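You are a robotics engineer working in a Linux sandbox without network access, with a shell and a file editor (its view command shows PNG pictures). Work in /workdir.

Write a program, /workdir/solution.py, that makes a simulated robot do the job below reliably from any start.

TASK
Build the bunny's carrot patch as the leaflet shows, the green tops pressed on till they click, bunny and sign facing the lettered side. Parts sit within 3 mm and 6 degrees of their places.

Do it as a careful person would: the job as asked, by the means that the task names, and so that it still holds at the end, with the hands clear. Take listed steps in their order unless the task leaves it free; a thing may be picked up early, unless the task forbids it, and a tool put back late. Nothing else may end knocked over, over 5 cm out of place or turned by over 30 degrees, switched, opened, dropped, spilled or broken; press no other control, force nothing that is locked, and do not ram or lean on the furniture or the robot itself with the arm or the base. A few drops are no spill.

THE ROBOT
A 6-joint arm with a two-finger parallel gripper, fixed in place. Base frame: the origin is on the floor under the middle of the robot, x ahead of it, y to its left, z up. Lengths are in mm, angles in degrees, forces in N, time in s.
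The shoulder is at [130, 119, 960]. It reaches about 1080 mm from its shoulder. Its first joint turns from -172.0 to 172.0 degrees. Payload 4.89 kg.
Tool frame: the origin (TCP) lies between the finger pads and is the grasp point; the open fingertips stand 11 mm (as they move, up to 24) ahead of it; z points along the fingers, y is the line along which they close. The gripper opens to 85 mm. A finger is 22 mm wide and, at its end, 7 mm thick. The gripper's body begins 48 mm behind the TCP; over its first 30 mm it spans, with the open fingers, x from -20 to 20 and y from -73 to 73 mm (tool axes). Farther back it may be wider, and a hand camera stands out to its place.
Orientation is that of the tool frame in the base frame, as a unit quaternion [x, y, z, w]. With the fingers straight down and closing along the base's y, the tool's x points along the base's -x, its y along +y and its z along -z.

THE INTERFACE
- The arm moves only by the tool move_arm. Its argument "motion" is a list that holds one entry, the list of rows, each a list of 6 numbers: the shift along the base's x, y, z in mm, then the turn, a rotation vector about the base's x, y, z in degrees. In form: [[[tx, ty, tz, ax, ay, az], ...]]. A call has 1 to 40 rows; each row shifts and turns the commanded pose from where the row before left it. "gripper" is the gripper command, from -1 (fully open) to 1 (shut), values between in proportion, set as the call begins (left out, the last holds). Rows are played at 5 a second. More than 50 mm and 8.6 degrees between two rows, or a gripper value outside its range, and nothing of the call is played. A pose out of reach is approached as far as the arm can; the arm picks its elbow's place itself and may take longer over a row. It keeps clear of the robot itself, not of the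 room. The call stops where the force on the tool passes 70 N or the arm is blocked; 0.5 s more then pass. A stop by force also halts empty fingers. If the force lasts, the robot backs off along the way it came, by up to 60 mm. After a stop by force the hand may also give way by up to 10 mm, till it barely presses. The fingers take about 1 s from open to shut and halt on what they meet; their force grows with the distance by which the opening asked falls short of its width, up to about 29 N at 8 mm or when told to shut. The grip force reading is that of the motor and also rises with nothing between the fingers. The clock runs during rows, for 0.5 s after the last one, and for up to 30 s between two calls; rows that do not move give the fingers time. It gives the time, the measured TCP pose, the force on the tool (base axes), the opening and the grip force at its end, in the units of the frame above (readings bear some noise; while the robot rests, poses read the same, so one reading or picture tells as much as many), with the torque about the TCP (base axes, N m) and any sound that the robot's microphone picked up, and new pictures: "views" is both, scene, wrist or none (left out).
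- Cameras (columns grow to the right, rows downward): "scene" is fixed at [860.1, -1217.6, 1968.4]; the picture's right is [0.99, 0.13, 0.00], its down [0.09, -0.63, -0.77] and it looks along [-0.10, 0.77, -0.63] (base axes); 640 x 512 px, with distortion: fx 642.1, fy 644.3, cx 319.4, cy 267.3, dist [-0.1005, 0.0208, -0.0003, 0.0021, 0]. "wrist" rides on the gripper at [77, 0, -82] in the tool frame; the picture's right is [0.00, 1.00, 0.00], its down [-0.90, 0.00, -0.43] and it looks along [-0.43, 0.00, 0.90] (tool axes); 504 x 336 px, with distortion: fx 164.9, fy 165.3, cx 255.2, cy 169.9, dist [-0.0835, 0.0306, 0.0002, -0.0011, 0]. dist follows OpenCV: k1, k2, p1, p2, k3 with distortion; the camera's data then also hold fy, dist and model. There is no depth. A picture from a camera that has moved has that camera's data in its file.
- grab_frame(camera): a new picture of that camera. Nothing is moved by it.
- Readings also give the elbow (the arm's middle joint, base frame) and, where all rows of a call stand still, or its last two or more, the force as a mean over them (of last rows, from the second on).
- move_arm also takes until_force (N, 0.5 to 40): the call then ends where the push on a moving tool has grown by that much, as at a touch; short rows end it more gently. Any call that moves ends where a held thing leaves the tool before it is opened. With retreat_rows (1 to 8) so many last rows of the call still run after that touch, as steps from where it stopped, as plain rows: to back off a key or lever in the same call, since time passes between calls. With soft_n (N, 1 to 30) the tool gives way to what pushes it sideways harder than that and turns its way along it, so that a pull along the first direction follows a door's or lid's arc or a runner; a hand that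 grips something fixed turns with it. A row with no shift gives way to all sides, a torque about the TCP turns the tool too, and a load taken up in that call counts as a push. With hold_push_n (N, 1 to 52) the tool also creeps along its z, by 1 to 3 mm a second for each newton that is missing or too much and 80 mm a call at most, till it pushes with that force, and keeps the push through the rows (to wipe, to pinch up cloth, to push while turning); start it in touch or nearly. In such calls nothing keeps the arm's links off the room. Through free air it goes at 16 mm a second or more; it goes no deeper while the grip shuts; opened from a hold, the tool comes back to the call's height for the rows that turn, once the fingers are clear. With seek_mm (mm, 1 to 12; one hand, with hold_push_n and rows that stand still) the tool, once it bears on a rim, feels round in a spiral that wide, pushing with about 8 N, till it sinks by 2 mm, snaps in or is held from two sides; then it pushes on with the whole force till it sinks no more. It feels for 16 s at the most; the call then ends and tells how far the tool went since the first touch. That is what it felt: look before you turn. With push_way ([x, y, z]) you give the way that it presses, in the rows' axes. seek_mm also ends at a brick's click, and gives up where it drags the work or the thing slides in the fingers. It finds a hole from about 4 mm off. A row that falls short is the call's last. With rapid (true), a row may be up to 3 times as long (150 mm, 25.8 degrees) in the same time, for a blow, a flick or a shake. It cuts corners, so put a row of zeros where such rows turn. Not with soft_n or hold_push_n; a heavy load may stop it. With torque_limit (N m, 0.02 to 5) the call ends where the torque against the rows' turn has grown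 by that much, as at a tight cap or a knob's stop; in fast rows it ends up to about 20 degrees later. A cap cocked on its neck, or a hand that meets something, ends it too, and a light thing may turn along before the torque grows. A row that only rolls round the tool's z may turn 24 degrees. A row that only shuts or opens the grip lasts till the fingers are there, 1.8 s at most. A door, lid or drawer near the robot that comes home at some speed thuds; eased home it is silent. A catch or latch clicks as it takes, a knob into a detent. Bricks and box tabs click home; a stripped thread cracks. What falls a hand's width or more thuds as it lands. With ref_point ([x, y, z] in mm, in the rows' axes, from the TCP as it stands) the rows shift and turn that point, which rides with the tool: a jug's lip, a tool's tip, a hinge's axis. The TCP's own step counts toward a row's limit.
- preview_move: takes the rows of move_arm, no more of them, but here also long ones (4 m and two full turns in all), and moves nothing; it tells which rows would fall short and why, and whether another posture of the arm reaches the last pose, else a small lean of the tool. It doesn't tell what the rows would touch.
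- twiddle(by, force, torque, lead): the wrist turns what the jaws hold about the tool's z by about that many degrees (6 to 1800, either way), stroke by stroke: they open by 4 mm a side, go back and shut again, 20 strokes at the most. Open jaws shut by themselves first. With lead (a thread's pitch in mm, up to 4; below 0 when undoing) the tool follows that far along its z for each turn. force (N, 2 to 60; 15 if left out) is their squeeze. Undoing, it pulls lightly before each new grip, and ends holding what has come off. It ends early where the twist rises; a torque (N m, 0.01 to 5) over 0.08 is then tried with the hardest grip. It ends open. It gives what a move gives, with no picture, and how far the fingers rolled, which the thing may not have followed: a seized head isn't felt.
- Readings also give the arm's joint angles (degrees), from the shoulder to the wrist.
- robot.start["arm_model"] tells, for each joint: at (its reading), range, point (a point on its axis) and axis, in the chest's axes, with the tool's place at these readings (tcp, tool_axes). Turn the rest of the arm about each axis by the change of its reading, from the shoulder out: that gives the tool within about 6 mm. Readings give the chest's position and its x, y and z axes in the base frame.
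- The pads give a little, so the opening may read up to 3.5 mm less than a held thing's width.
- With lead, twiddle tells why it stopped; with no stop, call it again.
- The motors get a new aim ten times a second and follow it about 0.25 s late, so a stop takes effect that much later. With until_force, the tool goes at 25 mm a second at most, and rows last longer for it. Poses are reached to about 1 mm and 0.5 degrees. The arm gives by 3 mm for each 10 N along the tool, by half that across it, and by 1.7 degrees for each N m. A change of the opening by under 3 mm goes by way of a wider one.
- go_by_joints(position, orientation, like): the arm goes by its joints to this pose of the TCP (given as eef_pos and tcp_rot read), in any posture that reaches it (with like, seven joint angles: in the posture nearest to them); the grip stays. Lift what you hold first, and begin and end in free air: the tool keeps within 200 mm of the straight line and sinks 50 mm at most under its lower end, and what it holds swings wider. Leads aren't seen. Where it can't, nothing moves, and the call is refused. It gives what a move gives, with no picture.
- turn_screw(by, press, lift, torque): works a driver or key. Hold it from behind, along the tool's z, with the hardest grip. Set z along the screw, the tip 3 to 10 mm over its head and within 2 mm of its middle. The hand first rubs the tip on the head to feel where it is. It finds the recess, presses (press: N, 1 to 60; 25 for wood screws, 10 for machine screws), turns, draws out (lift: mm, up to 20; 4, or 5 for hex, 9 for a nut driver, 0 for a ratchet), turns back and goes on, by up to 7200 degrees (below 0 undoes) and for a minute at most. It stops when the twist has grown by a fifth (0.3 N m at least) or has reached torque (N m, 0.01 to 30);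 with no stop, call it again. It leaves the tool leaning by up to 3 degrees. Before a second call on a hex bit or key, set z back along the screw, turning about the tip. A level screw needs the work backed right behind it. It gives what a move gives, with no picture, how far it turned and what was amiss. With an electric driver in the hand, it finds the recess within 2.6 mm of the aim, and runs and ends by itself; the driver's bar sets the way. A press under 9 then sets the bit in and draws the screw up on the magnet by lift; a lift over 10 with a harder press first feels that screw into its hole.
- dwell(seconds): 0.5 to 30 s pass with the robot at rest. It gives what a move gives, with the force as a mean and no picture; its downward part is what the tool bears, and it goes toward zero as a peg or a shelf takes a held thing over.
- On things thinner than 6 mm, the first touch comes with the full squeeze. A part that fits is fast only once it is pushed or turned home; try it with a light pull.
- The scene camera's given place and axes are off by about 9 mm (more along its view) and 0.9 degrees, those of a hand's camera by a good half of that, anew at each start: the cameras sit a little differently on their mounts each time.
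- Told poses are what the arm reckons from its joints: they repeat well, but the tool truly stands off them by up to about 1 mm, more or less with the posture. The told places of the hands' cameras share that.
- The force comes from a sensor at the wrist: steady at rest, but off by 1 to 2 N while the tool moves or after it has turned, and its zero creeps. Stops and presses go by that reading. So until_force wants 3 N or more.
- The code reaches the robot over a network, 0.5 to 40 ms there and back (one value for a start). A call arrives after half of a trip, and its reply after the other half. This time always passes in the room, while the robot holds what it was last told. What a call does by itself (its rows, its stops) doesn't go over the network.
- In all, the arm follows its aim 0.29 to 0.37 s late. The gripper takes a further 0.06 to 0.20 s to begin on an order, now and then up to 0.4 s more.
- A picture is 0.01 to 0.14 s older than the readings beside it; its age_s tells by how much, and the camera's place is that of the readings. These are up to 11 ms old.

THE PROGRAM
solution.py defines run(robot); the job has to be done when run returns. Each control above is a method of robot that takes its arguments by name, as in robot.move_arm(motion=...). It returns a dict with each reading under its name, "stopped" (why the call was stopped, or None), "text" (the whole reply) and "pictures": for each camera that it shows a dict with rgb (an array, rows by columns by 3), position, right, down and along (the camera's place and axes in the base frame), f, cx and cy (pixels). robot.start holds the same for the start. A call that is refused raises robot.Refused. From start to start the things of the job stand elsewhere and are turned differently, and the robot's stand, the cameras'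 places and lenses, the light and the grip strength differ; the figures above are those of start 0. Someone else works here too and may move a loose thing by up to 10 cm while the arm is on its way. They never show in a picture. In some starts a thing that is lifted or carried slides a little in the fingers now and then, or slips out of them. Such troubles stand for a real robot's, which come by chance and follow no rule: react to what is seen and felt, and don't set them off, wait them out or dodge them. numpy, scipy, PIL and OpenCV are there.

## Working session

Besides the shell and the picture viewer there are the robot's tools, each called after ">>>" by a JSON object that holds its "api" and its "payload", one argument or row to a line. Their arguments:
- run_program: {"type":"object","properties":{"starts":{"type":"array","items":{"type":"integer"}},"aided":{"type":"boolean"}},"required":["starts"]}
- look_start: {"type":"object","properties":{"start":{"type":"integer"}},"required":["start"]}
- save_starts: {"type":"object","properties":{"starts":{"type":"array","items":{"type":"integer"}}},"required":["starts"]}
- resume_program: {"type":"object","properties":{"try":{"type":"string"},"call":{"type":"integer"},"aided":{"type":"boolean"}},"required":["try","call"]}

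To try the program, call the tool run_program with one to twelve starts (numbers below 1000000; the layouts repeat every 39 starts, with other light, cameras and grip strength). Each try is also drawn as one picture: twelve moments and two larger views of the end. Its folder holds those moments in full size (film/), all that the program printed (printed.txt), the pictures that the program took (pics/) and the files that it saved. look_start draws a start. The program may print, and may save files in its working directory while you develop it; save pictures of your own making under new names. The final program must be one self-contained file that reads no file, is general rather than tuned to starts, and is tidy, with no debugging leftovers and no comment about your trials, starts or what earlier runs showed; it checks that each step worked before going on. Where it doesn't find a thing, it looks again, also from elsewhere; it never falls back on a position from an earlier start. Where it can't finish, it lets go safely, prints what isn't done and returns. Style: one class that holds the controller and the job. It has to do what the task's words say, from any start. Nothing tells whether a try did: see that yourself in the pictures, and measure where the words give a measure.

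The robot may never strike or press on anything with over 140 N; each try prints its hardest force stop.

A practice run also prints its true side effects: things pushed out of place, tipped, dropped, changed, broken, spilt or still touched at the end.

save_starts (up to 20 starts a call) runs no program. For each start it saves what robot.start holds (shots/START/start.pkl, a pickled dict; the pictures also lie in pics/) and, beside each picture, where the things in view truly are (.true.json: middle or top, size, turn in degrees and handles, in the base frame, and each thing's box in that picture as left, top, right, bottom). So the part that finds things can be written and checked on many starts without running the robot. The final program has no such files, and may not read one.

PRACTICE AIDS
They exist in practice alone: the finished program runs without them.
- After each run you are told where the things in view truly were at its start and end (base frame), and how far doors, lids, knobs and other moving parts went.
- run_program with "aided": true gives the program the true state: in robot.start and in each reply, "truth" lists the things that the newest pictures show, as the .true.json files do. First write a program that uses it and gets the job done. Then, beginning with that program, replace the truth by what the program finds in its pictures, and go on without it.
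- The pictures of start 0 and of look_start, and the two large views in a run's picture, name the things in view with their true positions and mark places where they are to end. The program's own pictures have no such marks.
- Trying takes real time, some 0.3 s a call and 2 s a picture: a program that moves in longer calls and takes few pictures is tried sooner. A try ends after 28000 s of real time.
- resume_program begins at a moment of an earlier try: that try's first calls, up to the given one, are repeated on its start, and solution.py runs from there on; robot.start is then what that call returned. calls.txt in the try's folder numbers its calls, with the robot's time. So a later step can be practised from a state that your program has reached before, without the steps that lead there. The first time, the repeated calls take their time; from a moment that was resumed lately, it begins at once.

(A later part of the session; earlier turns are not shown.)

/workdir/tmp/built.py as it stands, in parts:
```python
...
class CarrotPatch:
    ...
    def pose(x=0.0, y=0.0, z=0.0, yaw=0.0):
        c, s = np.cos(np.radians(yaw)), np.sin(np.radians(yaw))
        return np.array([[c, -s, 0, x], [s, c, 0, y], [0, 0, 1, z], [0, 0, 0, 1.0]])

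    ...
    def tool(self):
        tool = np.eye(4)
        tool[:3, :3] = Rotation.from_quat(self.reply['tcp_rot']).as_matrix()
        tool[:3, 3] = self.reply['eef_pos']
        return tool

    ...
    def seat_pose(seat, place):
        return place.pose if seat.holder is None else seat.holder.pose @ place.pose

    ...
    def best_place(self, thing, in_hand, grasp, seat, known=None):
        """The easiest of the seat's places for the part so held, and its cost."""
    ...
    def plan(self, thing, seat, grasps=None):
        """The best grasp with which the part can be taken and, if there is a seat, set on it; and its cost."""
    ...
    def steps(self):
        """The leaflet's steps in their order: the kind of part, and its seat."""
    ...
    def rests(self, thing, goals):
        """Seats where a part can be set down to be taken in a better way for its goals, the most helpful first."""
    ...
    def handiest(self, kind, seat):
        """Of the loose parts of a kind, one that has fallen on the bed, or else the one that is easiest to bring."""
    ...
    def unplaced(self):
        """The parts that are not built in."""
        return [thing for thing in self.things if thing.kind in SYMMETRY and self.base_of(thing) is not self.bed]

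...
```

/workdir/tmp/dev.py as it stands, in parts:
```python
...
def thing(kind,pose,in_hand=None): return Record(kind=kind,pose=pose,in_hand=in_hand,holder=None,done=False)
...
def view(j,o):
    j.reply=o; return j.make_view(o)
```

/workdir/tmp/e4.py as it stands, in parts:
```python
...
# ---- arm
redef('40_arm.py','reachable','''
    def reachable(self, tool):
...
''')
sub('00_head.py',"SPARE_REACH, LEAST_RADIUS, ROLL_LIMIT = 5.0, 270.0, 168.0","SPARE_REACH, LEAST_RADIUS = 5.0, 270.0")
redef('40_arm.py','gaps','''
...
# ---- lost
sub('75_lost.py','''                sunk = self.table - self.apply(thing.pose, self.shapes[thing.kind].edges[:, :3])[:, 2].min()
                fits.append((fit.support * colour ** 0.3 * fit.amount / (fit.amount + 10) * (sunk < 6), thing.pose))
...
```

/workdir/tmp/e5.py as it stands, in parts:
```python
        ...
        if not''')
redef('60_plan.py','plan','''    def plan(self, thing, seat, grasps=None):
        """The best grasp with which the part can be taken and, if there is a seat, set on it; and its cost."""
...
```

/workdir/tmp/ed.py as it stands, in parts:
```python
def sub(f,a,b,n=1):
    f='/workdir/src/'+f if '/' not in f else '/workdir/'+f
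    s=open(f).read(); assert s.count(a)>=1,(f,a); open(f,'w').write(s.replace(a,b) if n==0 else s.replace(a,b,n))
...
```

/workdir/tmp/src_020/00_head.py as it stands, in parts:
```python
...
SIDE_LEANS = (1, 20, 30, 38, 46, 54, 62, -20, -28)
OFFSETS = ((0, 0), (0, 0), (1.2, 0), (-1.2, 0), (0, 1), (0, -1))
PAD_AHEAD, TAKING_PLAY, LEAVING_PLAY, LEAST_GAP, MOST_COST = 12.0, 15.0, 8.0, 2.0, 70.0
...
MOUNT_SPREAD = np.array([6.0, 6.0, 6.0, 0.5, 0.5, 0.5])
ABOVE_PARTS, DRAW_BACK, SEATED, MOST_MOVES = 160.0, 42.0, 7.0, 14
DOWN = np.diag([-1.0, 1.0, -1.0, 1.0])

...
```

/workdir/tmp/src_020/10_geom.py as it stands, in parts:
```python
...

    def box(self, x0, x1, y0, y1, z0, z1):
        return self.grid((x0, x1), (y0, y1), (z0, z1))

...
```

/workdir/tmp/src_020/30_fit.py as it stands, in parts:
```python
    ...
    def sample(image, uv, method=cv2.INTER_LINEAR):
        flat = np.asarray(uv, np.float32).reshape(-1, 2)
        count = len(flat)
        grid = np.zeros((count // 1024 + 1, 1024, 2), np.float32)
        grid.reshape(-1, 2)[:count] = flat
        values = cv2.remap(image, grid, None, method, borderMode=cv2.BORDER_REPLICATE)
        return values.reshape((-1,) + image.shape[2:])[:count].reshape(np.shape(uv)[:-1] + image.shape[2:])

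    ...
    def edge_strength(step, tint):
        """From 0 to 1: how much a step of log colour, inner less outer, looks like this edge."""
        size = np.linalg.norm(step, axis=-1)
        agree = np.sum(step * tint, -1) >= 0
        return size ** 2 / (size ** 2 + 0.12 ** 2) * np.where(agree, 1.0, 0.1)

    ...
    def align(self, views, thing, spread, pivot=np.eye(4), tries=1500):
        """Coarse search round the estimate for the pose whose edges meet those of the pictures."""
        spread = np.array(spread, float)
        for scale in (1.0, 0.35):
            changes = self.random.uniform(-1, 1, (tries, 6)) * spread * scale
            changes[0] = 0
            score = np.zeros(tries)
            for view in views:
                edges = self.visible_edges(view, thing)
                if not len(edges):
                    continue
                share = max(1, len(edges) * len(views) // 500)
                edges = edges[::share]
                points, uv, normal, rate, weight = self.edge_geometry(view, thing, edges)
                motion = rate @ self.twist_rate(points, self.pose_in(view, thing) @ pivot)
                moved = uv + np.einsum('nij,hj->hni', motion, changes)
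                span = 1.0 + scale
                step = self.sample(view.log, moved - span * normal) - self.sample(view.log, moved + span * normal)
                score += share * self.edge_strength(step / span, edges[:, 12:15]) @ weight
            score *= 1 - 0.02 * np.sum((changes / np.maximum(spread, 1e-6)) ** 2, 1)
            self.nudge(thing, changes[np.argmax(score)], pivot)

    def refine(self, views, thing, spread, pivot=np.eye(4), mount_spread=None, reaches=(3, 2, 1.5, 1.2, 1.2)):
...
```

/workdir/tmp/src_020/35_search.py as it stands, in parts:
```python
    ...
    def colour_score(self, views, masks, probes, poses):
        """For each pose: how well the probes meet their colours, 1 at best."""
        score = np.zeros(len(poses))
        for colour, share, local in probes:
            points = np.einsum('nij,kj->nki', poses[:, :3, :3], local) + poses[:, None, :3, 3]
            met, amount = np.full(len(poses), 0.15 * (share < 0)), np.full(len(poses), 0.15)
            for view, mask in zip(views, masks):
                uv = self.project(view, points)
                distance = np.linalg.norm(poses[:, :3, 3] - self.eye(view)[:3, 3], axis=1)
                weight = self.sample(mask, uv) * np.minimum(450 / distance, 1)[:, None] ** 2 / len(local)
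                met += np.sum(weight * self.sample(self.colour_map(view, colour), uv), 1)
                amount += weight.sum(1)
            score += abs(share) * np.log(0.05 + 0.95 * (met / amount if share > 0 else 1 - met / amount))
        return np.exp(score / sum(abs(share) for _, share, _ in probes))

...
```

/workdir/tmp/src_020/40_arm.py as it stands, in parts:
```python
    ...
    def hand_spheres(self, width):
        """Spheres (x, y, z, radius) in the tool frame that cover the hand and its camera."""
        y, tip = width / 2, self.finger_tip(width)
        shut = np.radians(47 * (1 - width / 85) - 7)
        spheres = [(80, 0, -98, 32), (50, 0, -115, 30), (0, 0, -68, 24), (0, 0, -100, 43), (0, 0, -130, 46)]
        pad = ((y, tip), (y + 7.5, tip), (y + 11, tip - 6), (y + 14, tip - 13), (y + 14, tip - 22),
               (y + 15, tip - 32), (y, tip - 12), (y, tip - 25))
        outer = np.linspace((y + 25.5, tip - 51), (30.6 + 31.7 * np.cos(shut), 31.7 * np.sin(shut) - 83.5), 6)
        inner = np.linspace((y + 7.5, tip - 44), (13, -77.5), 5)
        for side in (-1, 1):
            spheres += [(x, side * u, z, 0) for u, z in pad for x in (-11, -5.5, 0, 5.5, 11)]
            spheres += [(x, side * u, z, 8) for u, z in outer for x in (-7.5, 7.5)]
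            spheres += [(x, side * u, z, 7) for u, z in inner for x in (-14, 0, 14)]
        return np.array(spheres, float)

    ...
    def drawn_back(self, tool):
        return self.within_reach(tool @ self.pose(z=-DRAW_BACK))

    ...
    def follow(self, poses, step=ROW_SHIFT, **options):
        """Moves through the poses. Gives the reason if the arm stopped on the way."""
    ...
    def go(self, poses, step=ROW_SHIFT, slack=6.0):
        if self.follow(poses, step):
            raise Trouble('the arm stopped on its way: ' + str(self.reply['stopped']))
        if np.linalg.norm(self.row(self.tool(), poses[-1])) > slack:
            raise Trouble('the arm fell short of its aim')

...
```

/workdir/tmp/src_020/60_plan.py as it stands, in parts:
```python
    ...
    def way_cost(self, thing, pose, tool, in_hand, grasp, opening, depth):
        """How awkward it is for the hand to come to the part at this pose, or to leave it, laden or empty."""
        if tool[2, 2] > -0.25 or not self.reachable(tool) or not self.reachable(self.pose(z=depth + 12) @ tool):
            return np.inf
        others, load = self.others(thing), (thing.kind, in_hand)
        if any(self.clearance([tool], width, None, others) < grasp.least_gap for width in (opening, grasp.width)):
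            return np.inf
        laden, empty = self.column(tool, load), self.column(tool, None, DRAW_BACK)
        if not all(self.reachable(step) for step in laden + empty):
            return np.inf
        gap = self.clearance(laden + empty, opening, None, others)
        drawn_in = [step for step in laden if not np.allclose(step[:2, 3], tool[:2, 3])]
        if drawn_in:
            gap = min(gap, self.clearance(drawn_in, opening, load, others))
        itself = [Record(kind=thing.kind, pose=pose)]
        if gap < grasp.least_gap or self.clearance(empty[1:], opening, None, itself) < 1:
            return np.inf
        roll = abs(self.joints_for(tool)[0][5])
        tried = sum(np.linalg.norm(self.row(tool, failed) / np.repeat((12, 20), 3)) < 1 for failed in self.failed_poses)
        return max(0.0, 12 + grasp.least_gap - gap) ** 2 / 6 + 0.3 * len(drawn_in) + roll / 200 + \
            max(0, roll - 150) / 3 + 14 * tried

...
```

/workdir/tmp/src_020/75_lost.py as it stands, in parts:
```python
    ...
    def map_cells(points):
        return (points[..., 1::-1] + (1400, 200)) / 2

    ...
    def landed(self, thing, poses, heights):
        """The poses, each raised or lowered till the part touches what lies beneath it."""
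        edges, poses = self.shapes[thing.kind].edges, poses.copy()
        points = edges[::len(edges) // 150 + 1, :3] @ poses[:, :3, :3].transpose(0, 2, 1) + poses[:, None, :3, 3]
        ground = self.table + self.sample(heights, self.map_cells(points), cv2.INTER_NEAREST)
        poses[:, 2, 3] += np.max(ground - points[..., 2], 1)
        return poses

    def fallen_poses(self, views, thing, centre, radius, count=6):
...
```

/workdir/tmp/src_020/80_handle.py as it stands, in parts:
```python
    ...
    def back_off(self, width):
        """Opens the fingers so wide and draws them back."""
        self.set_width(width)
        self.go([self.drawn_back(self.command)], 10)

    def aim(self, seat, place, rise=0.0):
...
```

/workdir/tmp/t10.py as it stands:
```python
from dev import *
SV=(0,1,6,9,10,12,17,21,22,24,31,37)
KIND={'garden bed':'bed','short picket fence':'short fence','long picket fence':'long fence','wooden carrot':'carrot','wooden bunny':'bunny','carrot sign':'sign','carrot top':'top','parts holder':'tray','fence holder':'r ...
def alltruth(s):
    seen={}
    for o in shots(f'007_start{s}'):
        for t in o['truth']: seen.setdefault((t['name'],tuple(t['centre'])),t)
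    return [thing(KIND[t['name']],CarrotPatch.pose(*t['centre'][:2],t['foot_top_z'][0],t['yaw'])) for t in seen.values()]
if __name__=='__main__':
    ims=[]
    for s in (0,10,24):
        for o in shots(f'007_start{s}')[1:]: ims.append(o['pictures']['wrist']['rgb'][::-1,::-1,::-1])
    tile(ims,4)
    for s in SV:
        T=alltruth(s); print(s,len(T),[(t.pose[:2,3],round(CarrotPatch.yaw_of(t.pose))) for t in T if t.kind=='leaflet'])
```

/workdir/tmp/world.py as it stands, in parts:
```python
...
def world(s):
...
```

```bash
cd /workdir; cat src/85_free* src/90_job*; cat tmp/tails/final.py tmp/tails/dbg.py tmp/tails/stats.py tmp/tails/drops.py
```

```text
    # ------------------------------------------------------------------ freeing a part that lies awkwardly

    def pinches(self, thing, count=40000):
        """Random grasps, as deep as the ground allows, whose pads meet the part on two opposite sides."""
        edges, grasps = self.shapes[thing.kind].edges, []
        points, heights = self.apply(thing.pose, edges[::len(edges) // 500 + 1, :3]), self.relief(thing)
        angles = self.random.uniform((0, -24, -62), (360, 24, 62), (count, 3))
        turns = Rotation.from_euler('ZXY', angles, degrees=True).as_matrix() @ DOWN[:3, :3]
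        for turn, anchor, depth in zip(turns, self.random.choice(points, count), self.random.uniform(4, 30, count)):
            x, y, z = ((points - anchor) @ turn).T
            near = (np.abs(x) < 11) & (z < depth)
            tips = anchor + self.grid((-11, 11), (y[near].min() - 11, y[near].max() + 11), (depth,)) @ turn.T
            ground = self.table + self.sample(heights, self.map_cells(tips), cv2.INTER_NEAREST)
            depth -= max(0.0, np.max(ground + 0.5 - tips[:, 2])) / -turn[2, 2]
            between, beside = (np.abs(x) < 11) & (z < depth - 1.5), (np.abs(x) < 15) & (z < depth + 2.5)
            if between.sum() < 4 or z[np.abs(x) < 24].min() < depth - 50:
                continue
            low, high = y[between].min(), y[between].max()
            first, second = (np.c_[x, z][between & (np.abs(y - end) < 0.6)] for end in (low, high))
            askew = np.linalg.norm(first[:, None] - second, axis=2).min() / max(high - low, 1)
            swell = max(low - y[beside].min(), y[beside].max() - high)
            if 5 < high - low < 70 and askew < 0.35 and swell < 1.2:
                tool = np.eye(4)
                tool[:3] = np.c_[turn, anchor + turn @ (0, (low + high) / 2, depth - self.finger_tip(high - low))]
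                bite = depth - max(first[:, 1].min(), second[:, 1].min())
                cost = 40 * askew + 5 * swell + 3 * max(0.0, 6 - bite) + np.linalg.norm(anchor - points.mean(0)) / 10
                grasps.append(self.new_grasp(np.linalg.inv(thing.pose) @ tool, high - low, cost, least_gap=-0.5,
                                             play=7, slack=3 + (high - low) / 4))
        return sorted(grasps, key=lambda entry: entry.cost)

    def neighbours(self, thing):
        """The loose parts close round this one, the nearest first."""
        points = self.apply(thing.pose, self.shapes[thing.kind].edges[:, :3])
        gaps = {self.gaps(points, 0, [other]).min(): other for other in self.strays(thing)}
        return [gaps[gap] for gap in sorted(gaps) if gap < 70]

    def underside(self):
        """Points of the held part and of the hand, opened, that may come down on the table."""
        return np.vstack([self.apply(self.command @ self.held.in_hand, self.shapes[self.held.kind].edges[:, :3]),
                          self.apply(self.command, self.hand_spheres(self.held.grasp.opening)[:, :3]) - (0, 0, 3)])

    def put_down(self):
        """Lowers the held part, tilted as it is, till it touches, and lets go."""
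        thing, goal = self.held, self.pose(z=self.table - self.underside()[:, 2].min()) @ self.command
        if not self.follow(self.way_down(self.pose(z=25) @ goal), until_force=6):
            self.follow([self.pose(z=-3) @ goal], 3, until_force=4)
        thing.lost = True
        self.release(self.new_seat(None, [self.command @ thing.in_hand]))

    def lay_down(self):
        """Puts the held part down on a free spot of the table."""
        thing, options = self.held, []
        centre = (self.command @ thing.in_hand @ self.middle(thing))[:2, 3]
        at_origin = self.pose(*-centre, -self.underside()[:, 2].min()) @ self.command
        for spot in self.free_spots(thing, 4):
            for goal in self.turns(spot, 30) @ at_origin:
                pose = goal @ thing.in_hand
                cost = self.way_cost(thing, pose, goal, thing.in_hand, thing.grasp, thing.grasp.opening, 0)
                options.append((cost + 30 * (not self.has_room(thing, pose)), goal))
        cost, goal = min(options, key=lambda entry: entry[0], default=(np.inf, None))
        if cost < np.inf:
            self.travel(self.column(goal, self.load())[-1])
        self.put_down()

    def slides(self, thing, pinches):
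        """Shifts that take a lying part, past what stands round it, to where it is easier to take; the best first."""
        edges, heights, before = self.shapes[thing.kind].edges, self.relief(thing), thing.pose
        points = self.apply(before, edges[::len(edges) // 200 + 1, :3])
        room = 2 * cv2.distanceTransform((heights == 0).astype(np.uint8), cv2.DIST_L2, 3) - \
            2 * cv2.distanceTransform((heights > 0).astype(np.uint8), cv2.DIST_L2, 3)
        walls = self.table + cv2.erode(heights, np.ones((4, 4), np.uint8))
        shifts = self.lathe([(length, 0) for length in (25, 50, 75, 105, 140)], 24)
        ends = shifts + np.r_[points.mean(0)[:2], self.table]
        costs = np.linalg.norm(shifts, axis=1) / 25 + 15 * ~self.bare(thing, ends) + \
            np.maximum(np.linalg.norm((ends - SHOULDER)[:, :2], axis=1) - 850, 0) / 10
        for k, shift in enumerate(shifts):
            way = points + np.linspace(0, 1, 15)[1:, None, None] * shift
            blocked = (self.sample(walls, self.map_cells(way), cv2.INTER_NEAREST) > way[..., 2] + 4) | \
                (self.gaps(way.reshape(-1, 3), 0, [self.leaflet]).reshape(14, -1) < 0)
            costs[k] += 12 * blocked.any(1).sum() - min(self.sample(room, self.map_cells(way[-1])).min(), 28) / 2
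        likely = np.argsort(costs)[:50]
        for k in likely:
            thing.pose = self.pose(*shifts[k]) @ before
            costs[k] += self.plan(thing, None, pinches[::2])[1]
        thing.pose = before
        return shifts[likely[np.argsort(costs[likely])[:12]]]

    def plan_drag(self, thing, shifts):
        """A tool pose with the shut fingertips on the part, and a shift along which the hand stays clear."""
        shape, others = self.shapes[thing.kind], self.others(thing)
        points = self.apply(thing.pose, shape.edges[:, :3])
        along = np.diag(shape.high - shape.low)[np.argmax(shape.high - shape.low)]
        for shift, part in itertools.product(shifts, (0, 0.25, -0.25)):
            anchor = self.apply(thing.pose @ self.middle(thing), part * along)
            near = np.linalg.norm(points[:, :2] - anchor[:2], axis=1)
            anchor[2] = points[near < near.min() + 7, 2].max()
            for lean in (0, 15, -15, 30, -30, 45, -45):
                options = []
                for turned in self.turns(self.pose(*anchor), 15):
                    tool = turned @ self.twist(turn=(0, lean, 0)) @ DOWN @ \
                        self.pose(np.sign(lean) * 11, 0, -self.finger_tip(0))
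                    way = [self.pose(*step) @ tool for step in np.linspace((0, 0, -1), shift + (0, 0, -1), 8)]
                    if self.reachable(way[0]) and self.reachable(way[-1]):
                        way += self.column(way[0]) + self.column(way[-1])
                        if all(self.reachable(step) for step in way):
                            options.append((self.clearance(way, 0, None, others), tool))
                gap, tool = max(options, key=lambda entry: entry[0], default=(0, None))
                if gap > 3:
                    return tool, shift
        raise Trouble(f'the fingers can not get at the {thing.kind}')

    def drag(self, thing, shifts):
        """Presses the shut fingertips on the part and slides it out."""
        tool, shift = self.plan_drag(thing, shifts)
        self.travel(self.column(tool)[-1])
        self.set_width(0)
        self.watch(self.look())
        thing.lost = True
        if not self.follow(self.way_down(self.pose(z=15) @ tool), until_force=6):
            self.follow([self.pose(z=-8) @ tool], 2, until_force=4)
            count = int(np.linalg.norm(shift) / 6) + 1
            self.play([np.zeros(6)] * 3 + [np.r_[shift / count, 0, 0, 0]] * count, hold_push_n=5, push_way=[0, 0, -1])
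            thing.pose = self.pose(*(self.tool() - tool)[:2, 3]) @ thing.pose
        self.go([self.pose(z=30) @ self.command], 10)

    def dislodge(self, thing):
        """Helps a part that no usual grasp can take: pinches it any way, clears the ground round it, or drags it."""
        pinches = self.pinches(thing)
        grasp = self.plan(thing, None, pinches)[0]
        if grasp is not None:
            self.take(thing, grasp)
            self.lay_down()
        elif not any(self.rest(other, []) for other in self.neighbours(thing)):
            if thing.holder is not None:
                raise Trouble(f'the fingers can not get at the {thing.kind}')
            self.drag(thing, self.slides(thing, pinches))

    # ------------------------------------------------------------------ the job

    def carry(self, thing, seat):
        """Takes the part, unless it is held, and sets it on the seat. Tells whether that could be done."""
        if self.held is None:
            grasp = self.plan(thing, seat)[0]
            if grasp is None:
                return False
            self.take(thing, grasp)
        return self.set_down(seat)

    def rest(self, thing, goals):
        """Sets the part down where it is easier to take. Tells whether that could be done."""
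        if any(self.carry(thing, rest) for rest in self.rests(thing, goals)):
            thing.lost, expected = True, thing.pose
            if self.examine([], thing, [expected]) and self.apart(thing, expected, thing.pose) < 12:
                thing.lost = False
            else:
                thing.pose = expected
        elif self.held is not None:
            self.lay_down()
        else:
            return False
        return True

    def strays(self, thing):
        """The other parts that stand or lie free."""
        return [other for other in self.unplaced() if other.holder is None and other is not thing]

    def blockers(self, thing, seat):
        """The loose parts without which this one could go straight to its seat."""
        for other in self.strays(thing):
            self.things.remove(other)
            free = self.plan(thing, seat)[0] is not None
            self.things.append(other)
            if free:
                yield other

    def advance(self, thing, seat):
        """Brings the part to its seat, or else does the next best thing to help it there."""
        if self.held is None and not thing.front_known:
            self.find_front(thing)
        if thing.front_known and self.carry(thing, seat):
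            self.check_seated([self.look()], thing)
        elif not self.rest(thing, [seat]):
            blocker = next(self.blockers(thing, seat), None) if thing.front_known else None
            if blocker is None or not self.rest(blocker, []):
                self.dislodge(thing if blocker is None or self.tilt_of(thing.pose) > 45 else blocker)

    def handiest(self, kind, seat):
        """Of the loose parts of a kind, one that has fallen on the bed, or else the one that is easiest to bring."""
        def bother(part):
            if self.gaps(self.apply(part.pose, self.shapes[part.kind].edges[:, :3]) - (0, 0, 8), 0, [self.bed]).min() < -4:
                return -1.0
            cost = self.plan(part, seat)[1]
            return cost if cost < MOST_COST else cost + self.plan(part, None)[1]

        parts = [part for part in self.unplaced() if part.kind == kind]
        if not parts:
            raise Trouble(f'no {kind} is left')
        return min(parts, key=bother) if len(parts) > 1 else parts[0]

    def unplaced(self):
        """The parts that are not built in."""
        return [thing for thing in self.things if thing.kind in SYMMETRY and self.base_of(thing) is not self.bed]

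    def install(self, kind, seat):
        """Does one step of the leaflet, with the part that is easiest to bring there."""
        self.excused, self.failed_poses, troubles = [], [], []
        for _ in range(MOST_MOVES):
            try:
                if self.held is not None and self.held.kind != kind:
                    self.lay_down()
                for lost in [other for other in self.things if other.lost]:
                    self.find_again(lost)
                if any(thing.kind == kind and self.in_seat(thing, seat) for thing in self.things):
                    return
                self.advance(self.held or self.handiest(kind, seat), seat)
            except Missing as trouble:
                trouble.thing.lost = True
            except Trouble as trouble:
                troubles.append(trouble)
                if len(troubles) > 2:
                    raise
        raise Trouble(f'the {kind} could not be set in its place')

    def survey(self):
        self.find_bed_and_leaflet()
        self.calibrate()
        self.find_holders()
        self.find_loose_parts()

    def inspect(self):
        """Looks at the patch from all round, and tells whether each part is seen in its place."""
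        views = self.views_round(self.apply(self.bed.pose, (0, 0, POST_TOP)), (-120, -40, 40, 120), 30)
        for thing in self.things:
            try:
                if thing.kind in SYMMETRY:
                    self.check_seated(views, thing)
            except Missing as trouble:
                trouble.thing.lost = True
        return not any(thing.lost for thing in self.things)

    def build(self):
        """Does the leaflet's steps, and goes through them again if the last look shows a part out of its place."""
        self.survey()
        for _ in range(3):
            for kind, seat in self.steps():
                self.install(kind, seat)
            if self.inspect():
                return
        raise Trouble('not all parts are seen in their places')

    def withdraw(self):
        """Leaves the hand empty and well above everything."""
        for let_go in (self.lay_down, self.put_down):
            with contextlib.suppress(Trouble):
                if self.held is not None:
                    let_go()
        with contextlib.suppress(Trouble):
            way_up = self.column(self.command)
            self.follow(way_up[1:] + [self.within_reach(self.pose(z=60) @ way_up[-1])])

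    def work(self):
        try:
            self.build()
            print('The carrot patch is built.')
        except (Trouble, ValueError) as trouble:
            left = [thing.kind for thing in self.things if thing.lost or thing in self.unplaced()]
            print(f'Not done: {trouble}.', 'Not in place: ' + ', '.join(left) + '.' if left else 'Nothing is built.')
        self.withdraw()


def run(robot):
    CarrotPatch(robot).work()

import pickle,time,traceback
KIND={'garden bed':'bed','short picket fence':'short fence','long picket fence':'long fence','wooden carrot':'carrot','wooden bunny':'bunny','carrot sign':'sign','carrot top':'top','parts holder':'tray','fence holder':'rack','leaflet':'leaflet'}
np.set_printoptions(precision=2,suppress=True,linewidth=200)
class Dbg(CarrotPatch):
    def __init__(s,robot):
        s.logf=open('log.txt','w'); s.nshot=0; s.truth={}; s.ncall=0; s.t0=time.time(); s.shotf=open('shots.pkl','wb'); s.depth=0
        super().__init__(robot)
    def log(s,*a): print(f'[{time.time()-s.t0:4.0f} c{s.ncall}]','  '*s.depth,*a,file=s.logf,flush=True)
    def state(s):
        ix={id(t):k for k,t in enumerate(s.things)}
        return dict(mount=s.mount.copy(),table=s.table,green=s.green,things=[{**t.__dict__,'pose':t.pose.copy(),'holder':ix.get(id(t.holder)),'seats':[],'grasp':t.grasp and dict(vars(t.grasp))} for t in s.things])
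    def look(s):
        o=s.robot.grab_frame(camera='wrist'); s.ncall+=1
        if 'truth' in o: s.truth=o['truth']
        pickle.dump({**s.reply,**o,'state':s.state(),'call':s.ncall},s.shotf); s.shotf.flush()
        v=s.make_view(o); v.n=s.nshot; s.nshot+=1; s.log('shot',v.n); return v
    def play(s,rows,**k):
        t0=s.command; s.ncall+=1
        try: r=super().play(rows,**k)
        except Missing as e: s.log('DROP',e.thing.kind,s.reply['eef_pos'],s.reply['stopped'],len(rows),k,'t',s.reply['clock']); raise
        o=s.reply
        g=t0.copy()
        for w in rows: g[:3,3]+=w[:3]; g[:3,:3]=s.twist(turn=w[3:])[:3,:3]@g[:3,:3]
        err=s.row(g,s.tool())
        extra={a:b for a,b in o.items() if a not in('stopped','text','clock','eef_pos','tcp_rot','wrist_force','wrist_torque','width','grip_force','joint angles','elbow','chest position','chest axes','pictures','truth','mean force') and not a.startswith(('joints allow','stopped in row'))}
        s.log('move',f"t{o['clock']:.0f}",len(rows),k or '','->',o['eef_pos'],'err',err.round(1),'F',o['wrist_force'],'T',o['wrist_torque'],'w',o['width'],o['grip_force'],r or '',extra or ''); return r
    def vs_truth(s,t,pose=None):
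        pose=t.pose if pose is None else pose
        c=s.apply(pose,(0,0,s.shapes[t.kind].high[2]/2)); T=[x for x in s.truth if KIND.get(x['name'])==t.kind]
        if not T: return ''
        x=min(T,key=lambda x:np.linalg.norm(np.array(x['centre'])-c))
        return f"vs {(c-x['centre']).round(1)} yaw {s.wrap(s.yaw_of(pose)-x['yaw']):.1f} tilt {np.degrees(np.arccos(np.clip(pose[2,2],-1,1))):.1f}/{x['tilt']}"
    def fit(s,views,t,*a,**k):
        before=(t.pose if t.in_hand is None else t.in_hand).copy()
        r=super().fit(views,t,*a,**k); after=t.pose if t.in_hand is None else t.in_hand
        s.log('fit',t.kind,'(held)'*(t.in_hand is not None),[getattr(v,'n',-1) for v in views],f'sup {r.support:.2f} amt {r.amount:.0f} d',s.untwist(np.linalg.inv(before)@after).round(1),'e',r.error.round(1),s.vs_truth(t,s.pose_in(views[0],t))); return r
    def refit(s,views,t,*a,**k):
        if t.in_hand is not None: s.sups=[]; r=super().refit(views,t,*a,**k); s.log('hfit',*s.sups); return r
        before=t.pose.copy(); s.sups=[]; r=super().refit(views,t,*a,**k)
        s.log('fit',t.kind,[getattr(v,'n',-1) for v in views],'sup',*s.sups,f'amt {r.amount:.0f} d',s.untwist(np.linalg.inv(before)@t.pose).round(1),s.vs_truth(t)); return r
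    sups=[]
    def track_held(s,view):
        t=s.held; b=t.in_hand.copy(); tr=s.vs_truth(t,view.tool@b); r=super().track_held(view)
        s.log('held',t.kind,view.n,'MOVED'*int(r),'d',s.untwist(np.linalg.inv(b)@t.in_hand).round(1),'before',tr,'after',s.vs_truth(t,view.tool@t.in_hand)); return r
    def refine(s,views,t,spread,*a,**k):
        r=super().refine(views,t,spread,*a,**k)
        s.sups=s.sups+[f'{r.support:.2f}']
        if k.get('reaches')==(3,1.5): s.log('watch',t.kind,f'{r.support:.2f} {r.amount:.0f}')
        return r
    def slides(s,*a):
        s.quiet=True; r=super().slides(*a); s.quiet=False; return r
    quiet=False
    def plan_drag(s,t,sh):
        r=super().plan_drag(t,sh); s.log('DRAG',t.kind,'from',t.pose[:2,3].round(),'by',r[1][:2].round(),r[0][:3,3].round(),r[0][2,:3]); return r
    def plan(s,t,seat,grasps=None):
        g,c=super().plan(t,seat,grasps)
        if not s.quiet: s.log('plan',t.kind,t.pose[:2,3].round(),'->',('pinch' if grasps is not None else 'none') if seat is None else getattr(seat.holder,'kind','table'),f'{c:.0f}','' if g is None else (g.width,g.tool[:3,3].round(),round(np.degrees(np.arccos(min(1,-(t.pose@g.tool)[2,2]))))))
        return g,c
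    def lower(s,seat,place,offset):
        r=super().lower(seat,place,offset); s.log('lower',s.held.kind,offset.round(1),'short',place.short,r[0],f'{r[1]:.1f}'); return r
    def search(s,t):
        s.nsearch=getattr(s,'nsearch',0)+1; s.log('SEARCH',t.kind,'first shot',s.nshot)
        super().search(t); z=s.apply(t.pose,s.shapes[t.kind].edges[:,:3])[:,2]
        s.log('FOUND',t.kind,getattr(t.holder,'kind',None),t.pose[:2,3].round(),f'z {z.min():.0f}-{z.max():.0f}',s.vs_truth(t))
def traced(name):
    f=getattr(CarrotPatch,name)
    def g(s,*a,**k):
        s.log('>',name,*[getattr(x,'kind',x) for x in a if hasattr(x,'kind') or isinstance(x,str)]); s.depth+=1
        try:
            r=f(s,*a,**k)
            if isinstance(r,(bool,str,float,np.bool_)): s.log('=',round(r,2) if isinstance(r,float) else r)
            return r
        except Trouble as e:
            if not hasattr(e,'told'): e.told=1; s.log('! TROUBLE',e)
            raise
        finally: s.depth-=1
    setattr(Dbg,name,g)
for name in 'find_bed_and_leaflet calibrate find_holders find_loose_parts locate install take set_down find_again check_seated find_front front_shown press_on release inspect best_fit drag lay_down put_down withdraw dislodge'.split():
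    if hasattr(CarrotPatch,name): traced(name)
class Stat(Dbg):
    res=''
    def install(s,kind,seat):
        s.nsearch=0
        try: super().install(kind,seat); s.res+=str(s.nsearch) if s.nsearch else '+'
        except Trouble: s.res+='-'; raise
        except Exception: s.log(traceback.format_exc()); s.res+='E'; raise
def run(robot):
    j=Stat(robot)
    try: j.work()
    except Exception: j.log(traceback.format_exc()); print('EXC',traceback.format_exc()[-120:])
    print(j.res); j.look()
STEPS=None; NDROP=4
class Inj(Dbg):
    res=''; pending=False; ntake=0
    def take(s,t,g):
        s.ntake+=1; super().take(t,g); s.armed=s.pending
    armed=False
    def play(s,rows,**k):
        if s.armed and s.held is not None and not k and len(rows)>6:
            s.armed=s.pending=False
            z=s.command[2,3]+np.cumsum([r[2] for r in rows]); top=int(np.argmax(z>=min(z.max()-1,s.command[2,3]+120)))
            n=top+1 if s.rng.random()<0.4 else int(s.rng.integers(top+1,len(rows)+1))
            n=max(2,min(n,len(rows)-1)); w=s.reply['width']
            super().play(rows[:n-1])
            t,s.held=s.held,None
            super().play(rows[n-1:n+1],gripper=float(1-2*min(85,w+5)/85)); s.held=t
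            s.log('INJECT',t.kind,n,len(rows))
            return super().play([np.zeros(6)],gripper=1.0)
        return super().play(rows,**k)
    def advance(s,t,seat):
        if s.held is None and t.holder is None and s.tilt_of(t.pose)>45 and not hasattr(t,'tested'):
            t.tested=True
            if s.rng.random()<0.3 and np.linalg.norm(t.pose[:2,3]-SHOULDER[:2])<950 and s.gaps(t.pose[None,:3,3],0,[s.bed])[0]>40:
                s.log('FORCED DRAG'); return s.drag(t,s.slides(t,s.pinches(t,10000)))
        return super().advance(t,seat)
def run(robot):
    j=Inj(robot); j.rng=np.random.default_rng(int(np.asarray(robot.start['pictures']['wrist']['rgb']).sum()))
    steps=STEPS or j.rng.choice(12,NDROP,replace=False,p=np.array([2,1.5,1.5,3,3,1,1,1,1.3,1.3,1.3,2])/19.9)
    try:
        j.survey()
        for n,(kind,seat) in enumerate(j.steps()):
            j.pending=n in steps; j.ntake=0; j.nsearch=0
            try: j.install(kind,seat); j.res+='+' if j.ntake==1 and not j.nsearch else str(min(9,j.ntake))
            except Exception as e:
                j.res+='-' if isinstance(e,Trouble) else 'E'; j.log('FAILED',kind,traceback.format_exc() if j.res[-1]=='E' else e)
                j.pending=j.armed=False; j.look()
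                if j.held is not None: t=j.held; j.withdraw(); t.lost=True
                for t in list(j.things):
                    if t.lost and t.kind in SYMMETRY: j.forget(t)
                    t.lost=False
    except Exception: j.log(traceback.format_exc()); print('EXC',traceback.format_exc()[-120:])
    j.withdraw(); print(j.res); j.look()
```

```bash
cd /workdir; cat tmp/ed.py tmp/dev.py tmp/world.py tmp/t46.py tmp/t49.py; ls tmp/*.py | wc -l; cat tmp/t27.py tmp/t34.py | head -80
```

```text
def sub(f,a,b,n=1):
    f='/workdir/src/'+f if '/' not in f else '/workdir/'+f
    s=open(f).read(); assert s.count(a)>=1,(f,a); open(f,'w').write(s.replace(a,b) if n==0 else s.replace(a,b,n))
def redef(f,name,new):
    import re
    f='/workdir/src/'+f; s=open(f).read()
    m=re.search(r'^(    @staticmethod\n)?    def '+name+r'\(.*?(?=^    (?:def |@|# ---)|\Z)',s,re.S|re.M); assert m,name
    new=new.strip('\n')+'\n\n' if new.strip() else ''
    s=s[:m.start()]+new+s[m.end():]
    open(f,'w').write(s.rstrip('\n')+'\n')
import sys,glob,pickle,types,numpy as np,cv2
sys.path.insert(0,'/workdir/tmp')
from truth import *
np.set_printoptions(precision=2,suppress=True,linewidth=170)
src=''.join(open(f).read() for f in sorted(glob.glob('/workdir/src/*.py')))
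open('/workdir/tmp/built.py','w').write(src)
import built as M
from built import *
def make(s): return CarrotPatch(types.SimpleNamespace(start=start(s)))
def thing(kind,pose,in_hand=None): return Record(kind=kind,pose=pose,in_hand=in_hand,holder=None,done=False)
def shots(run):
    f=open(f"/workdir/runs/{run}/shots.pkl","rb"); out=[]
    while True:
        try: o=pickle.load(f)
        except EOFError: return out
        if isinstance(o,list): return o
        out.append(o)
def overlay(j,view,things,k=3,gain=1.3,hand=False,crop=None):
    im=cv2.resize(np.clip(view.rgb[...,::-1]*gain,0,255).astype(np.uint8),None,fx=k,fy=k,interpolation=cv2.INTER_CUBIC)
    allp=[]
    if hand:
        for b in j.finger_solids(view.width):
            h=b.hull
            for f,c in enumerate(h.simplices):
                for q,o in enumerate(h.neighbors[f]):
                    if h.equations[f,:3]@h.equations[o,:3]<0.999:
                        a,c2=h.points[np.delete(c,q)]
                        for u in j.project(view,j.apply(view.tool,np.linspace(a,c2,30))):
                            cv2.circle(im,(int((u[0]+.5)*k),int((u[1]+.5)*k)),0,(255,200,0),-1)
    for t in things:
        e=j.visible_edges(view,t)
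        if not len(e): continue
        _,uv,n,_,_=j.edge_geometry(view,t,e); m,s=j.find_edges(view,uv,n,e[:,12:15],1.2); allp.append(uv)
        for u,a,b in zip(uv,m,s):
            cv2.circle(im,(int((u[0]+.5)*k),int((u[1]+.5)*k)),1 if k>2 else 0,(0,255,0) if abs(a)<.7 and b>.3 else (0,0,255),-1)
    if crop:
        c=(np.vstack(allp).min(0)+np.vstack(allp).max(0))/2*k if allp else np.array(im.shape[1::-1])/2
        x0=int(np.clip(c[0]-crop[0]/2,0,im.shape[1]-crop[0])); y0=int(np.clip(c[1]-crop[1]/2,0,im.shape[0]-crop[1]))
        im=im[y0:y0+crop[1],x0:x0+crop[0]]
    return cv2.rotate(im,cv2.ROTATE_180)
def tile(ims,n,path='/workdir/tmp/a.png'):
    ims=list(ims)
    while len(ims)%n: ims.append(ims[0]*0)
    cv2.imwrite(path,np.vstack([np.hstack(ims[i:i+n]) for i in range(0,len(ims),n)]))

def restore(j,o):
    st=o['state']; j.mount=st['mount']; j.table=st['table']; j.green=st['green']; j.reply=o
    j.things=[Record(**t) for t in st['things']]
    for t in j.things:
        t.pose=t.pose.copy(); t.seats=[]
        pass
        if isinstance(t.grasp,dict): t.grasp=Record(**t.grasp)
        if t.holder is not None: t.holder=j.things[t.holder]
        if t.kind in('bed','rack','tray','leaflet'): setattr(j,t.kind,t)
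    j.held=next((t for t in j.things if t.in_hand is not None),None)
def load(run):
    S=shots(run); s=int(run.split('start')[1].split('_')[0])
    j=make(s%39); o=S[0]; d=o['pictures']['wrist']
    return j,S

def view(j,o):
    j.reply=o; return j.make_view(o)
from dev import *
from t10 import KIND,SV,alltruth
def world(s):
    j=make(s); T=[thing(KIND[t['name']],j.pose(*t['centre'][:2],t['foot_top_z'][0],t['yaw'])) for t in truth(s)]
    if s in SV: T=alltruth(s)+T
    def all_(k):
        out=[]
        for t in T:
            if t.kind==k and all(np.linalg.norm(t.pose[:2,3]-o[:2,3])>10 for o in out): out.append(t.pose)
        return out
    j.bed=j.new_thing('bed',all_('bed')[0])
    L=all_('leaflet')
    if L: j.leaflet=j.new_thing('leaflet',L[0])
    elif s not in (0,30):
        far=max([t.pose[0,3] for t in T if t.kind in('carrot','bunny')])
        xy={10:(872,-344),3:(836,-446),21:(937,-257)}.get(s,(max(j.bed.pose[0,3]+260,far+30),j.bed.pose[1,3]))
        j.leaflet=j.new_thing('leaflet',j.pose(*xy,740,-90))
    lf=all_('long fence'); sf=all_('short fence'); m=(lf[0][:3,3]+lf[1][:3,3])/2; yaw=j.yaw_of(lf[0])
    R=j.pose(m[0],m[1],740,yaw)
    if j.apply(np.linalg.inv(R),sf[0][:3,3])[1]>0: R=R@j.pose(yaw=180)
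    j.rack=j.new_thing('rack',R@j.pose(0,-50))
    for y,k in RACK_SLOTS: j.new_thing(k,j.rack.pose@j.pose(0,y,6),j.rack,14)
    tp=all_('top'); sg=all_('sign')
    tr=all_('tray')
    if not tr:
        if sg: tr=[sg[0]@j.pose(45,-70,-6)]
        else: tr=[j.pose(*np.mean([p[:2,3] for p in tp],0),740,j.yaw_of(tp[0]))@j.pose(0,70)]
    j.tray=j.new_thing('tray',tr[0])
    for x,y in TRAY_PEGS: j.new_thing('top',j.tray.pose@j.pose(x,y,24),j.tray,9)
    j.new_thing('sign',j.tray.pose@j.pose(*TRAY_SIGN,6),j.tray,18)
    for k in('carrot','bunny'):
        for p in all_(k): j.new_thing(k,p)
    return j
from t44 import *
import resource,tracemalloc
j,S,t=case(*CASES[1]); V=[view(j,o) for o in S[290:293]]; del S
tracemalloc.start()
def T(name,f):
    tracemalloc.reset_peak(); b=tracemalloc.get_traced_memory()[0]; t0=time.time(); f(); print(name,(tracemalloc.get_traced_memory()[1]-b)>>20,'MB',f'{time.time()-t0:.1f}s',flush=True)
c=t.pose[:3,3]
T('fallen',lambda:j.fallen_poses(V,t,c,220))
T('fallen800',lambda:j.fallen_poses(j.overview,t,c,800))
T('cand',lambda:j.candidates(j.overview,j.tray,(450,0),750,range(0,360,12),()))
T('cand',lambda:j.candidates(j.overview[:3],j.leaflet,(450,0),750,range(-168,0,6),()))
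T('align',lambda:j.align(j.overview[4:5],j.bed,(16,16,16,0,0,4),tries=3000))
from dev import *
KIND={'wooden carrot':'carrot','wooden bunny':'bunny','carrot top':'top','carrot sign':'sign','short picket fence':'short fence','long picket fence':'long fence'}
def found(run,first,n,kind):
    j,S=load(run); restore(j,S[first+n]); V=[view(j,o) for o in S[first:first+n]]
    t=max([t for t in j.things if t.kind==kind],key=lambda t:j.tilt_of(t.pose)); return j,S,V,t
if __name__=='__main__':
    ims=[]
    for a in sys.argv[1:]:
        run,first,n,kind=a.split(':'); j,S,V,t=found(run,int(first),int(n),kind)
        print([x for x in S[int(first)+int(n)-1]['truth'] if KIND.get(x['name'])==kind and x['tilt']>5])
        for v in V[-4:]:
            v.rgb=255*(v.rgb/255)**0.7; ims.append(overlay(j,v,[t],k=5,gain=1,crop=(480,440)))
    tile(ims,4)
71
from world import *
import time
def spots_patch(j):
    def cs(views,masks,probes,poses):
        p=poses[:,None,:3,3]+probes[0][2][None]
        x0=j.bed.pose[0,3]-150
        return np.where(np.all((p[...,0]>min(x0,400))&(p[...,0]<1000)&(p[...,1]>-850)&(p[...,1]<600),1),1.,.05)
    j.colour_score=cs; j.overview=[]
def desc(g): return '' if g is None else f"w{g.width:.0f} z{(g.tool@np.array([0,0,12,1]))[2]:.0f} x{(g.tool@np.array([0,0,12,1]))[0]:.0f} l{np.degrees(np.arccos(-g.tool[2,2])):.0f}"
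def chain(j,t,seat):
    out=[]
    for _ in range(5):
        for target in itertools.chain([seat],j.rests(t,seat)):
            g,c=j.plan(t,target)
            if g is not None: break
        else: return out+['FAIL']
        p=j.best_place(t,g.in_hand,g,target)[0]
        t.pose,t.holder,t.depth=j.seat_pose(target,p),target.holder,target.depth
        out.append(f"{getattr(target.holder,'kind','table')[:4]}{j.tilt_of(t.pose):.0f}({c:.0f} {desc(g)}{' s%d'%p.short if p.short else ''})")
        if target is seat: return out
    return out+['LOOP']
if __name__=='__main__':
  for s in map(int,sys.argv[1:]):
    j=world(s); spots_patch(j); line=[]; t0=time.time()
    for kind,seat in j.steps():
        parts=[t for t in j.things if t.kind==kind and not t.done]
        if not parts: continue
        t=min(parts,key=lambda p:j.plan(p,seat)[1] if len(parts)>1 else 0)
        r=chain(j,t,seat); t.done=True
        if len(r)>1 or 'FAIL' in r[0] or int(r[0].split('(')[1].split()[0])>20: line.append(kind[:2]+':'+'>'.join(r))
    print(s,f'{time.time()-t0:.0f}s',*line,flush=True)
from t27 import *
rng=np.random.default_rng(int(sys.argv[1]))
for s in map(int,sys.argv[1:]):
    j=world(s); spots_patch(j); t0=time.time(); print('==',s)
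    for n,(kind,seat) in enumerate(j.steps()):
        parts=[t for t in j.things if t.kind==kind and not t.done]
        if not parts: continue
        t=parts[0]
        if n in (0,1,3,4,6,9,11):
            while True:
                st=j.stances(kind); mid=(t.pose[:2,3]+j.bed.pose[:2,3])/2+rng.normal(size=2)*90
                P=j.pose(*mid,740,rng.uniform(0,360))@st[rng.integers(1,len(st))]
                if j.gaps(j.apply(P,j.shapes[kind].edges[:,:3]),0,j.others(t)).min()>1: break
            g=j.gaps(j.apply(P,j.shapes[kind].edges[:,:3]),0,j.others(t)).min()
            t.pose,t.holder,t.depth=P,None,0; t1=time.time()
            r=chain(j,t,seat); print(' ',kind[:3],f'gap{g:.0f}','>'.join(r),f'{time.time()-t1:.0f}s',P[:2,3].round() if 'FAIL' in r or 'LOOP' in r else '',flush=True)
        t.pose,t.holder,t.done=j.seat_pose(seat,seat.places[0]),seat.holder,True
```

```bash
cd /workdir; cat > tmp/t50.py <<'EOF'
from world import *
import time
def patch(j):
    def bare(thing,spots):
        x0=j.bed.pose[0,3]-150; p=np.array(spots)
        return (p[:,0]>min(x0,400)+50)&(p[:,0]<950)&(p[:,1]>-800)&(p[:,1]<550)
    j.bare=bare
def desc(g): return '' if g is None else f"w{g.width:.0f} z{(g.tool@np.array([0,0,12,1]))[2]:.0f} l{np.degrees(np.arccos(min(1,-g.tool[2,2]))):.0f}"
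def chain(j,t,seat):
    out=[]
    for _ in range(5):
        for target in itertools.chain([seat],j.rests(t,[seat])):
            g,c=j.plan(t,target)
            if g is not None: break
        else:
            t.pose,t.holder=j.seat_pose(seat,seat.places[0]),seat.holder; return out+['FAIL']
        p=j.best_place(t,g.in_hand,g,target)[0]
        t.pose,t.holder,t.depth=j.seat_pose(target,p),target.holder,target.depth
        out.append(f"{getattr(target.holder,'kind','table')[:4]}({c:.0f} {desc(g)}{' s%d'%p.short if p.short else ''})")
        if target is seat: return out
    return out+['LOOP']
if __name__=='__main__':
  for s in map(int,sys.argv[1:]):
    j=world(s); patch(j); line=[]; t0=time.time()
    for kind,seat in j.steps():
        if not [p for p in j.unplaced() if p.kind==kind]: continue
        t=j.handiest(kind,seat)
        r=chain(j,t,seat)
        if len(r)>1 or 'FAIL' in r[0] or int(r[0].split('(')[1].split()[0])>22: line.append(kind[:2]+':'+'>'.join(r))
    print(s,*line,flush=True)
EOF
(python3 tmp/t50.py $(seq 0 19) > tmp/plan_old_a.txt 2>&1 &  sleep 3; python3 tmp/t50.py $(seq 20 38) > tmp/plan_old_b.txt 2>&1; wait); cat tmp/plan_old_a.txt tmp/plan_old_b.txt | cut -c1-260
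```

```text
Still running in the background as job /tmp/bash_jobs.1000/a697f293998e (pid 3739).
```

```bash
cd /workdir; cat tmp/t48.py; ls runs | tr '\n' ' '; du -sh runs; df -h . | tail -1
```

```text
import re,glob,sys
rows=[]
for f in sorted(glob.glob('/workdir/runs/020_*/log.txt')):
    last=None
    for l in open(f):
        m=re.search(r'c\d+\]\s*= (0\.\d+)$',l)
        if m: last=float(m[1])
        m=re.search(r'c(\d+)\]\s*FOUND (\w+ ?(?:fence)?) ?(\w+) .* vs \[(.*)\] yaw.*tilt ([\d.]+)/(\d+)',l)
        if m:
            e=max(abs(float(x)) for x in m[4].split()); dt=abs(float(m[5])-int(m[6]))
            rows.append((last,m[2].strip(),round(e,1),round(dt),f.split('/')[-2][4:],m[1]))
rows.sort()
print(len(rows)); print('BAD',[r for r in rows if r[2]>3 or r[3]>5]); print('GOOD',[(r[0],r[1][:2]) for r in rows if not(r[2]>3 or r[3]>5)][:25])
002_start1 004_start2 005_start5 006_start18 007_start0 007_start1 007_start10 007_start12 007_start17 007_start21 007_start22 007_start24 007_start31 007_start37 007_start6 007_start9 008_start10 008_start21 008_start24 008_start37 009_start19 010_start19 011_start19 012_start19 012_start8 013_start2 013_start8 014_start10 014_start13 014_start16 014_start20 014_start21 014_start3 015_start19 015_start3 016_start10 016_start100 016_start101 016_start102 016_start104 016_start105 016_start106 016_start107 016_start13 016_start19 016_start20 016_start25 017_start1 017_start11 017_start12 017_start23 017_start30 017_start4 017_start5 017_start6 017_start7 017_start9 018_start0 018_start14 018_start15 018_start17 018_start18 018_start31 018_start32 018_start33 018_start34 018_start35 018_start36 018_start37 019_start23 020_start13 020_start140 020_start19 020_start2 020_start22 020_start23 020_start26 020_start3 020_start33 020_start38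 020_start62 020_start8 7.4G	runs
/dev/vda        252G  8.9G   73G  11% /
```

```bash
cd /workdir; cat > tmp/e1.py <<'EOF'
from ed import *
sub('35_search.py','''        score = np.zeros(len(poses))
        for colour, share, local in probes:
            points = np.einsum''','''        if len(poses) > BATCH:
            return np.concatenate([self.colour_score(views, masks, probes, part) for part in self.batches(poses)])
        score = np.zeros(len(poses))
        for colour, share, local in probes:
            points = np.einsum''')
sub('10_geom.py','''    def box(self''','''    @staticmethod
    def batches(array, size=BATCH):
        return [array[k:k + size] for k in range(0, len(array), size)]

    def box(self''')
sub('00_head.py','''SEATED, MOST_MOVES = 160.0, 42.0, 7.0, 14
''','''SEATED, MOST_MOVES = 160.0, 42.0, 7.0, 18
BATCH = 3000
''')
sub('75_lost.py','''        edges, poses = self.shapes[thing.kind].edges, poses.copy()
        points = edges[::len(edges) // 150 + 1, :3] @ poses[:, :3, :3].transpose(0, 2, 1) + poses[:, None, :3, 3]
        ground = self.table + self.sample(heights, self.map_cells(points), cv2.INTER_NEAREST)
        poses[:, 2, 3] += np.max(ground - points[..., 2], 1)
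        return poses''','''        edges, poses = self.shapes[thing.kind].edges, poses.copy()
        for part in self.batches(poses):
            points = edges[::len(edges) // 150 + 1, :3] @ part[:, :3, :3].transpose(0, 2, 1) + part[:, None, :3, 3]
            ground = self.table + self.sample(heights, self.map_cells(points), cv2.INTER_NEAREST)
            part[:, 2, 3] += np.max(ground - points[..., 2], 1)
        return poses''')
sub('30_fit.py','''                moved = uv + np.einsum('nij,hj->hni', motion, changes)
                span = 1.0 + scale
                step = self.sample(view.log, moved - span * normal) - self.sample(view.log, moved + span * normal)
                score += share * self.edge_strength(step / span, edges[:, 12:15]) @ weight
''','''                span = 1.0 + scale
                for part, tally in zip(self.batches(changes, 300), self.batches(score, 300)):
                    moved = uv + np.einsum('nij,hj->hni', motion, part)
                    step = self.sample(view.log, moved - span * normal) - self.sample(view.log, moved + span * normal)
                    tally += share * self.edge_strength(step / span, edges[:, 12:15]) @ weight
''')
sub('40_arm.py','(0, 0, -100, 43), (0, 0, -130, 46)]','(0, 0, -100, 50), (0, 0, -130, 50)]')
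sub('40_arm.py','for u, z in outer for x in (-7.5, 7.5)]','for u, z in outer for x in (-12, 0, 12)]')
sub('60_plan.py','+ 14 * tried','+ 22 * tried')
sub('00_head.py','OFFSETS = ((0, 0), (0, 0), (1.2, 0), (-1.2, 0), (0, 1), (0, -1))','OFFSETS = ((0, 0), (0, 0), (1.2, 0), (-1.2, 0), (0, 1), (0, -1), (2.6, 0), (-2.6, 0))')
sub('80_handle.py','''        self.go([self.drawn_back(self.command)], 10)
''','''        self.follow([self.drawn_back(self.command)], 10)
''')
EOF
cd tmp && python3 e1.py; cd ..; cat tmp/plan_old_a.txt tmp/plan_old_b.txt | cut -c1-260; grep -h "fell short\|stopped on its way" runs/02*/log.txt runs/01[6-9]*/log.txt | sed 's/.*TROUBLE//' | sort | uniq -c
```

```text
0 lo:bed(40 w6 z38 l16 s5)
1 lo:bed(40 w6 z38 l16 s5)
2 lo:bed(40 w6 z38 l16 s5)
3 lo:bed(40 w6 z38 l16 s5)
4 lo:bed(40 w6 z38 l16 s5)
5 lo:bed(40 w6 z38 l16 s5)
6 lo:bed(40 w6 z38 l16 s5)
7 lo:bed(40 w6 z38 l16 s5)
8 lo:bed(40 w6 z38 l16 s5)
9 lo:bed(40 w6 z38 l16 s5)
10 bu:bed(49 w13 z116 l40) lo:bed(40 w6 z38 l16 s5)
11 lo:bed(40 w6 z38 l16 s5)
20 ca:FAIL lo:bed(40 w6 z38 l16 s5)
21 ca:bed(25 w26 z56 l32) lo:bed(40 w6 z38 l16 s5)
22 lo:bed(40 w6 z38 l16 s5)
23 bu:bed(32 w13 z116 l32) lo:bed(40 w6 z38 l16 s5)
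24 ca:bed(26 w26 z56 l32) lo:bed(40 w6 z38 l16 s5)
25 bu:bed(23 w34 z85 l40) lo:bed(40 w6 z38 l16 s5)
26 lo:bed(40 w6 z38 l16 s5)
27 lo:bed(40 w6 z38 l16 s5)
28 lo:bed(40 w6 z38 l16 s5)
29 lo:bed(40 w6 z38 l16 s5)
30 lo:bed(40 w6 z38 l16 s5)
31 lo:bed(40 w6 z38 l16 s5)
      7  the arm fell short of its aim
      1 [1415 c365]  FAILED top the arm fell short of its aim
```

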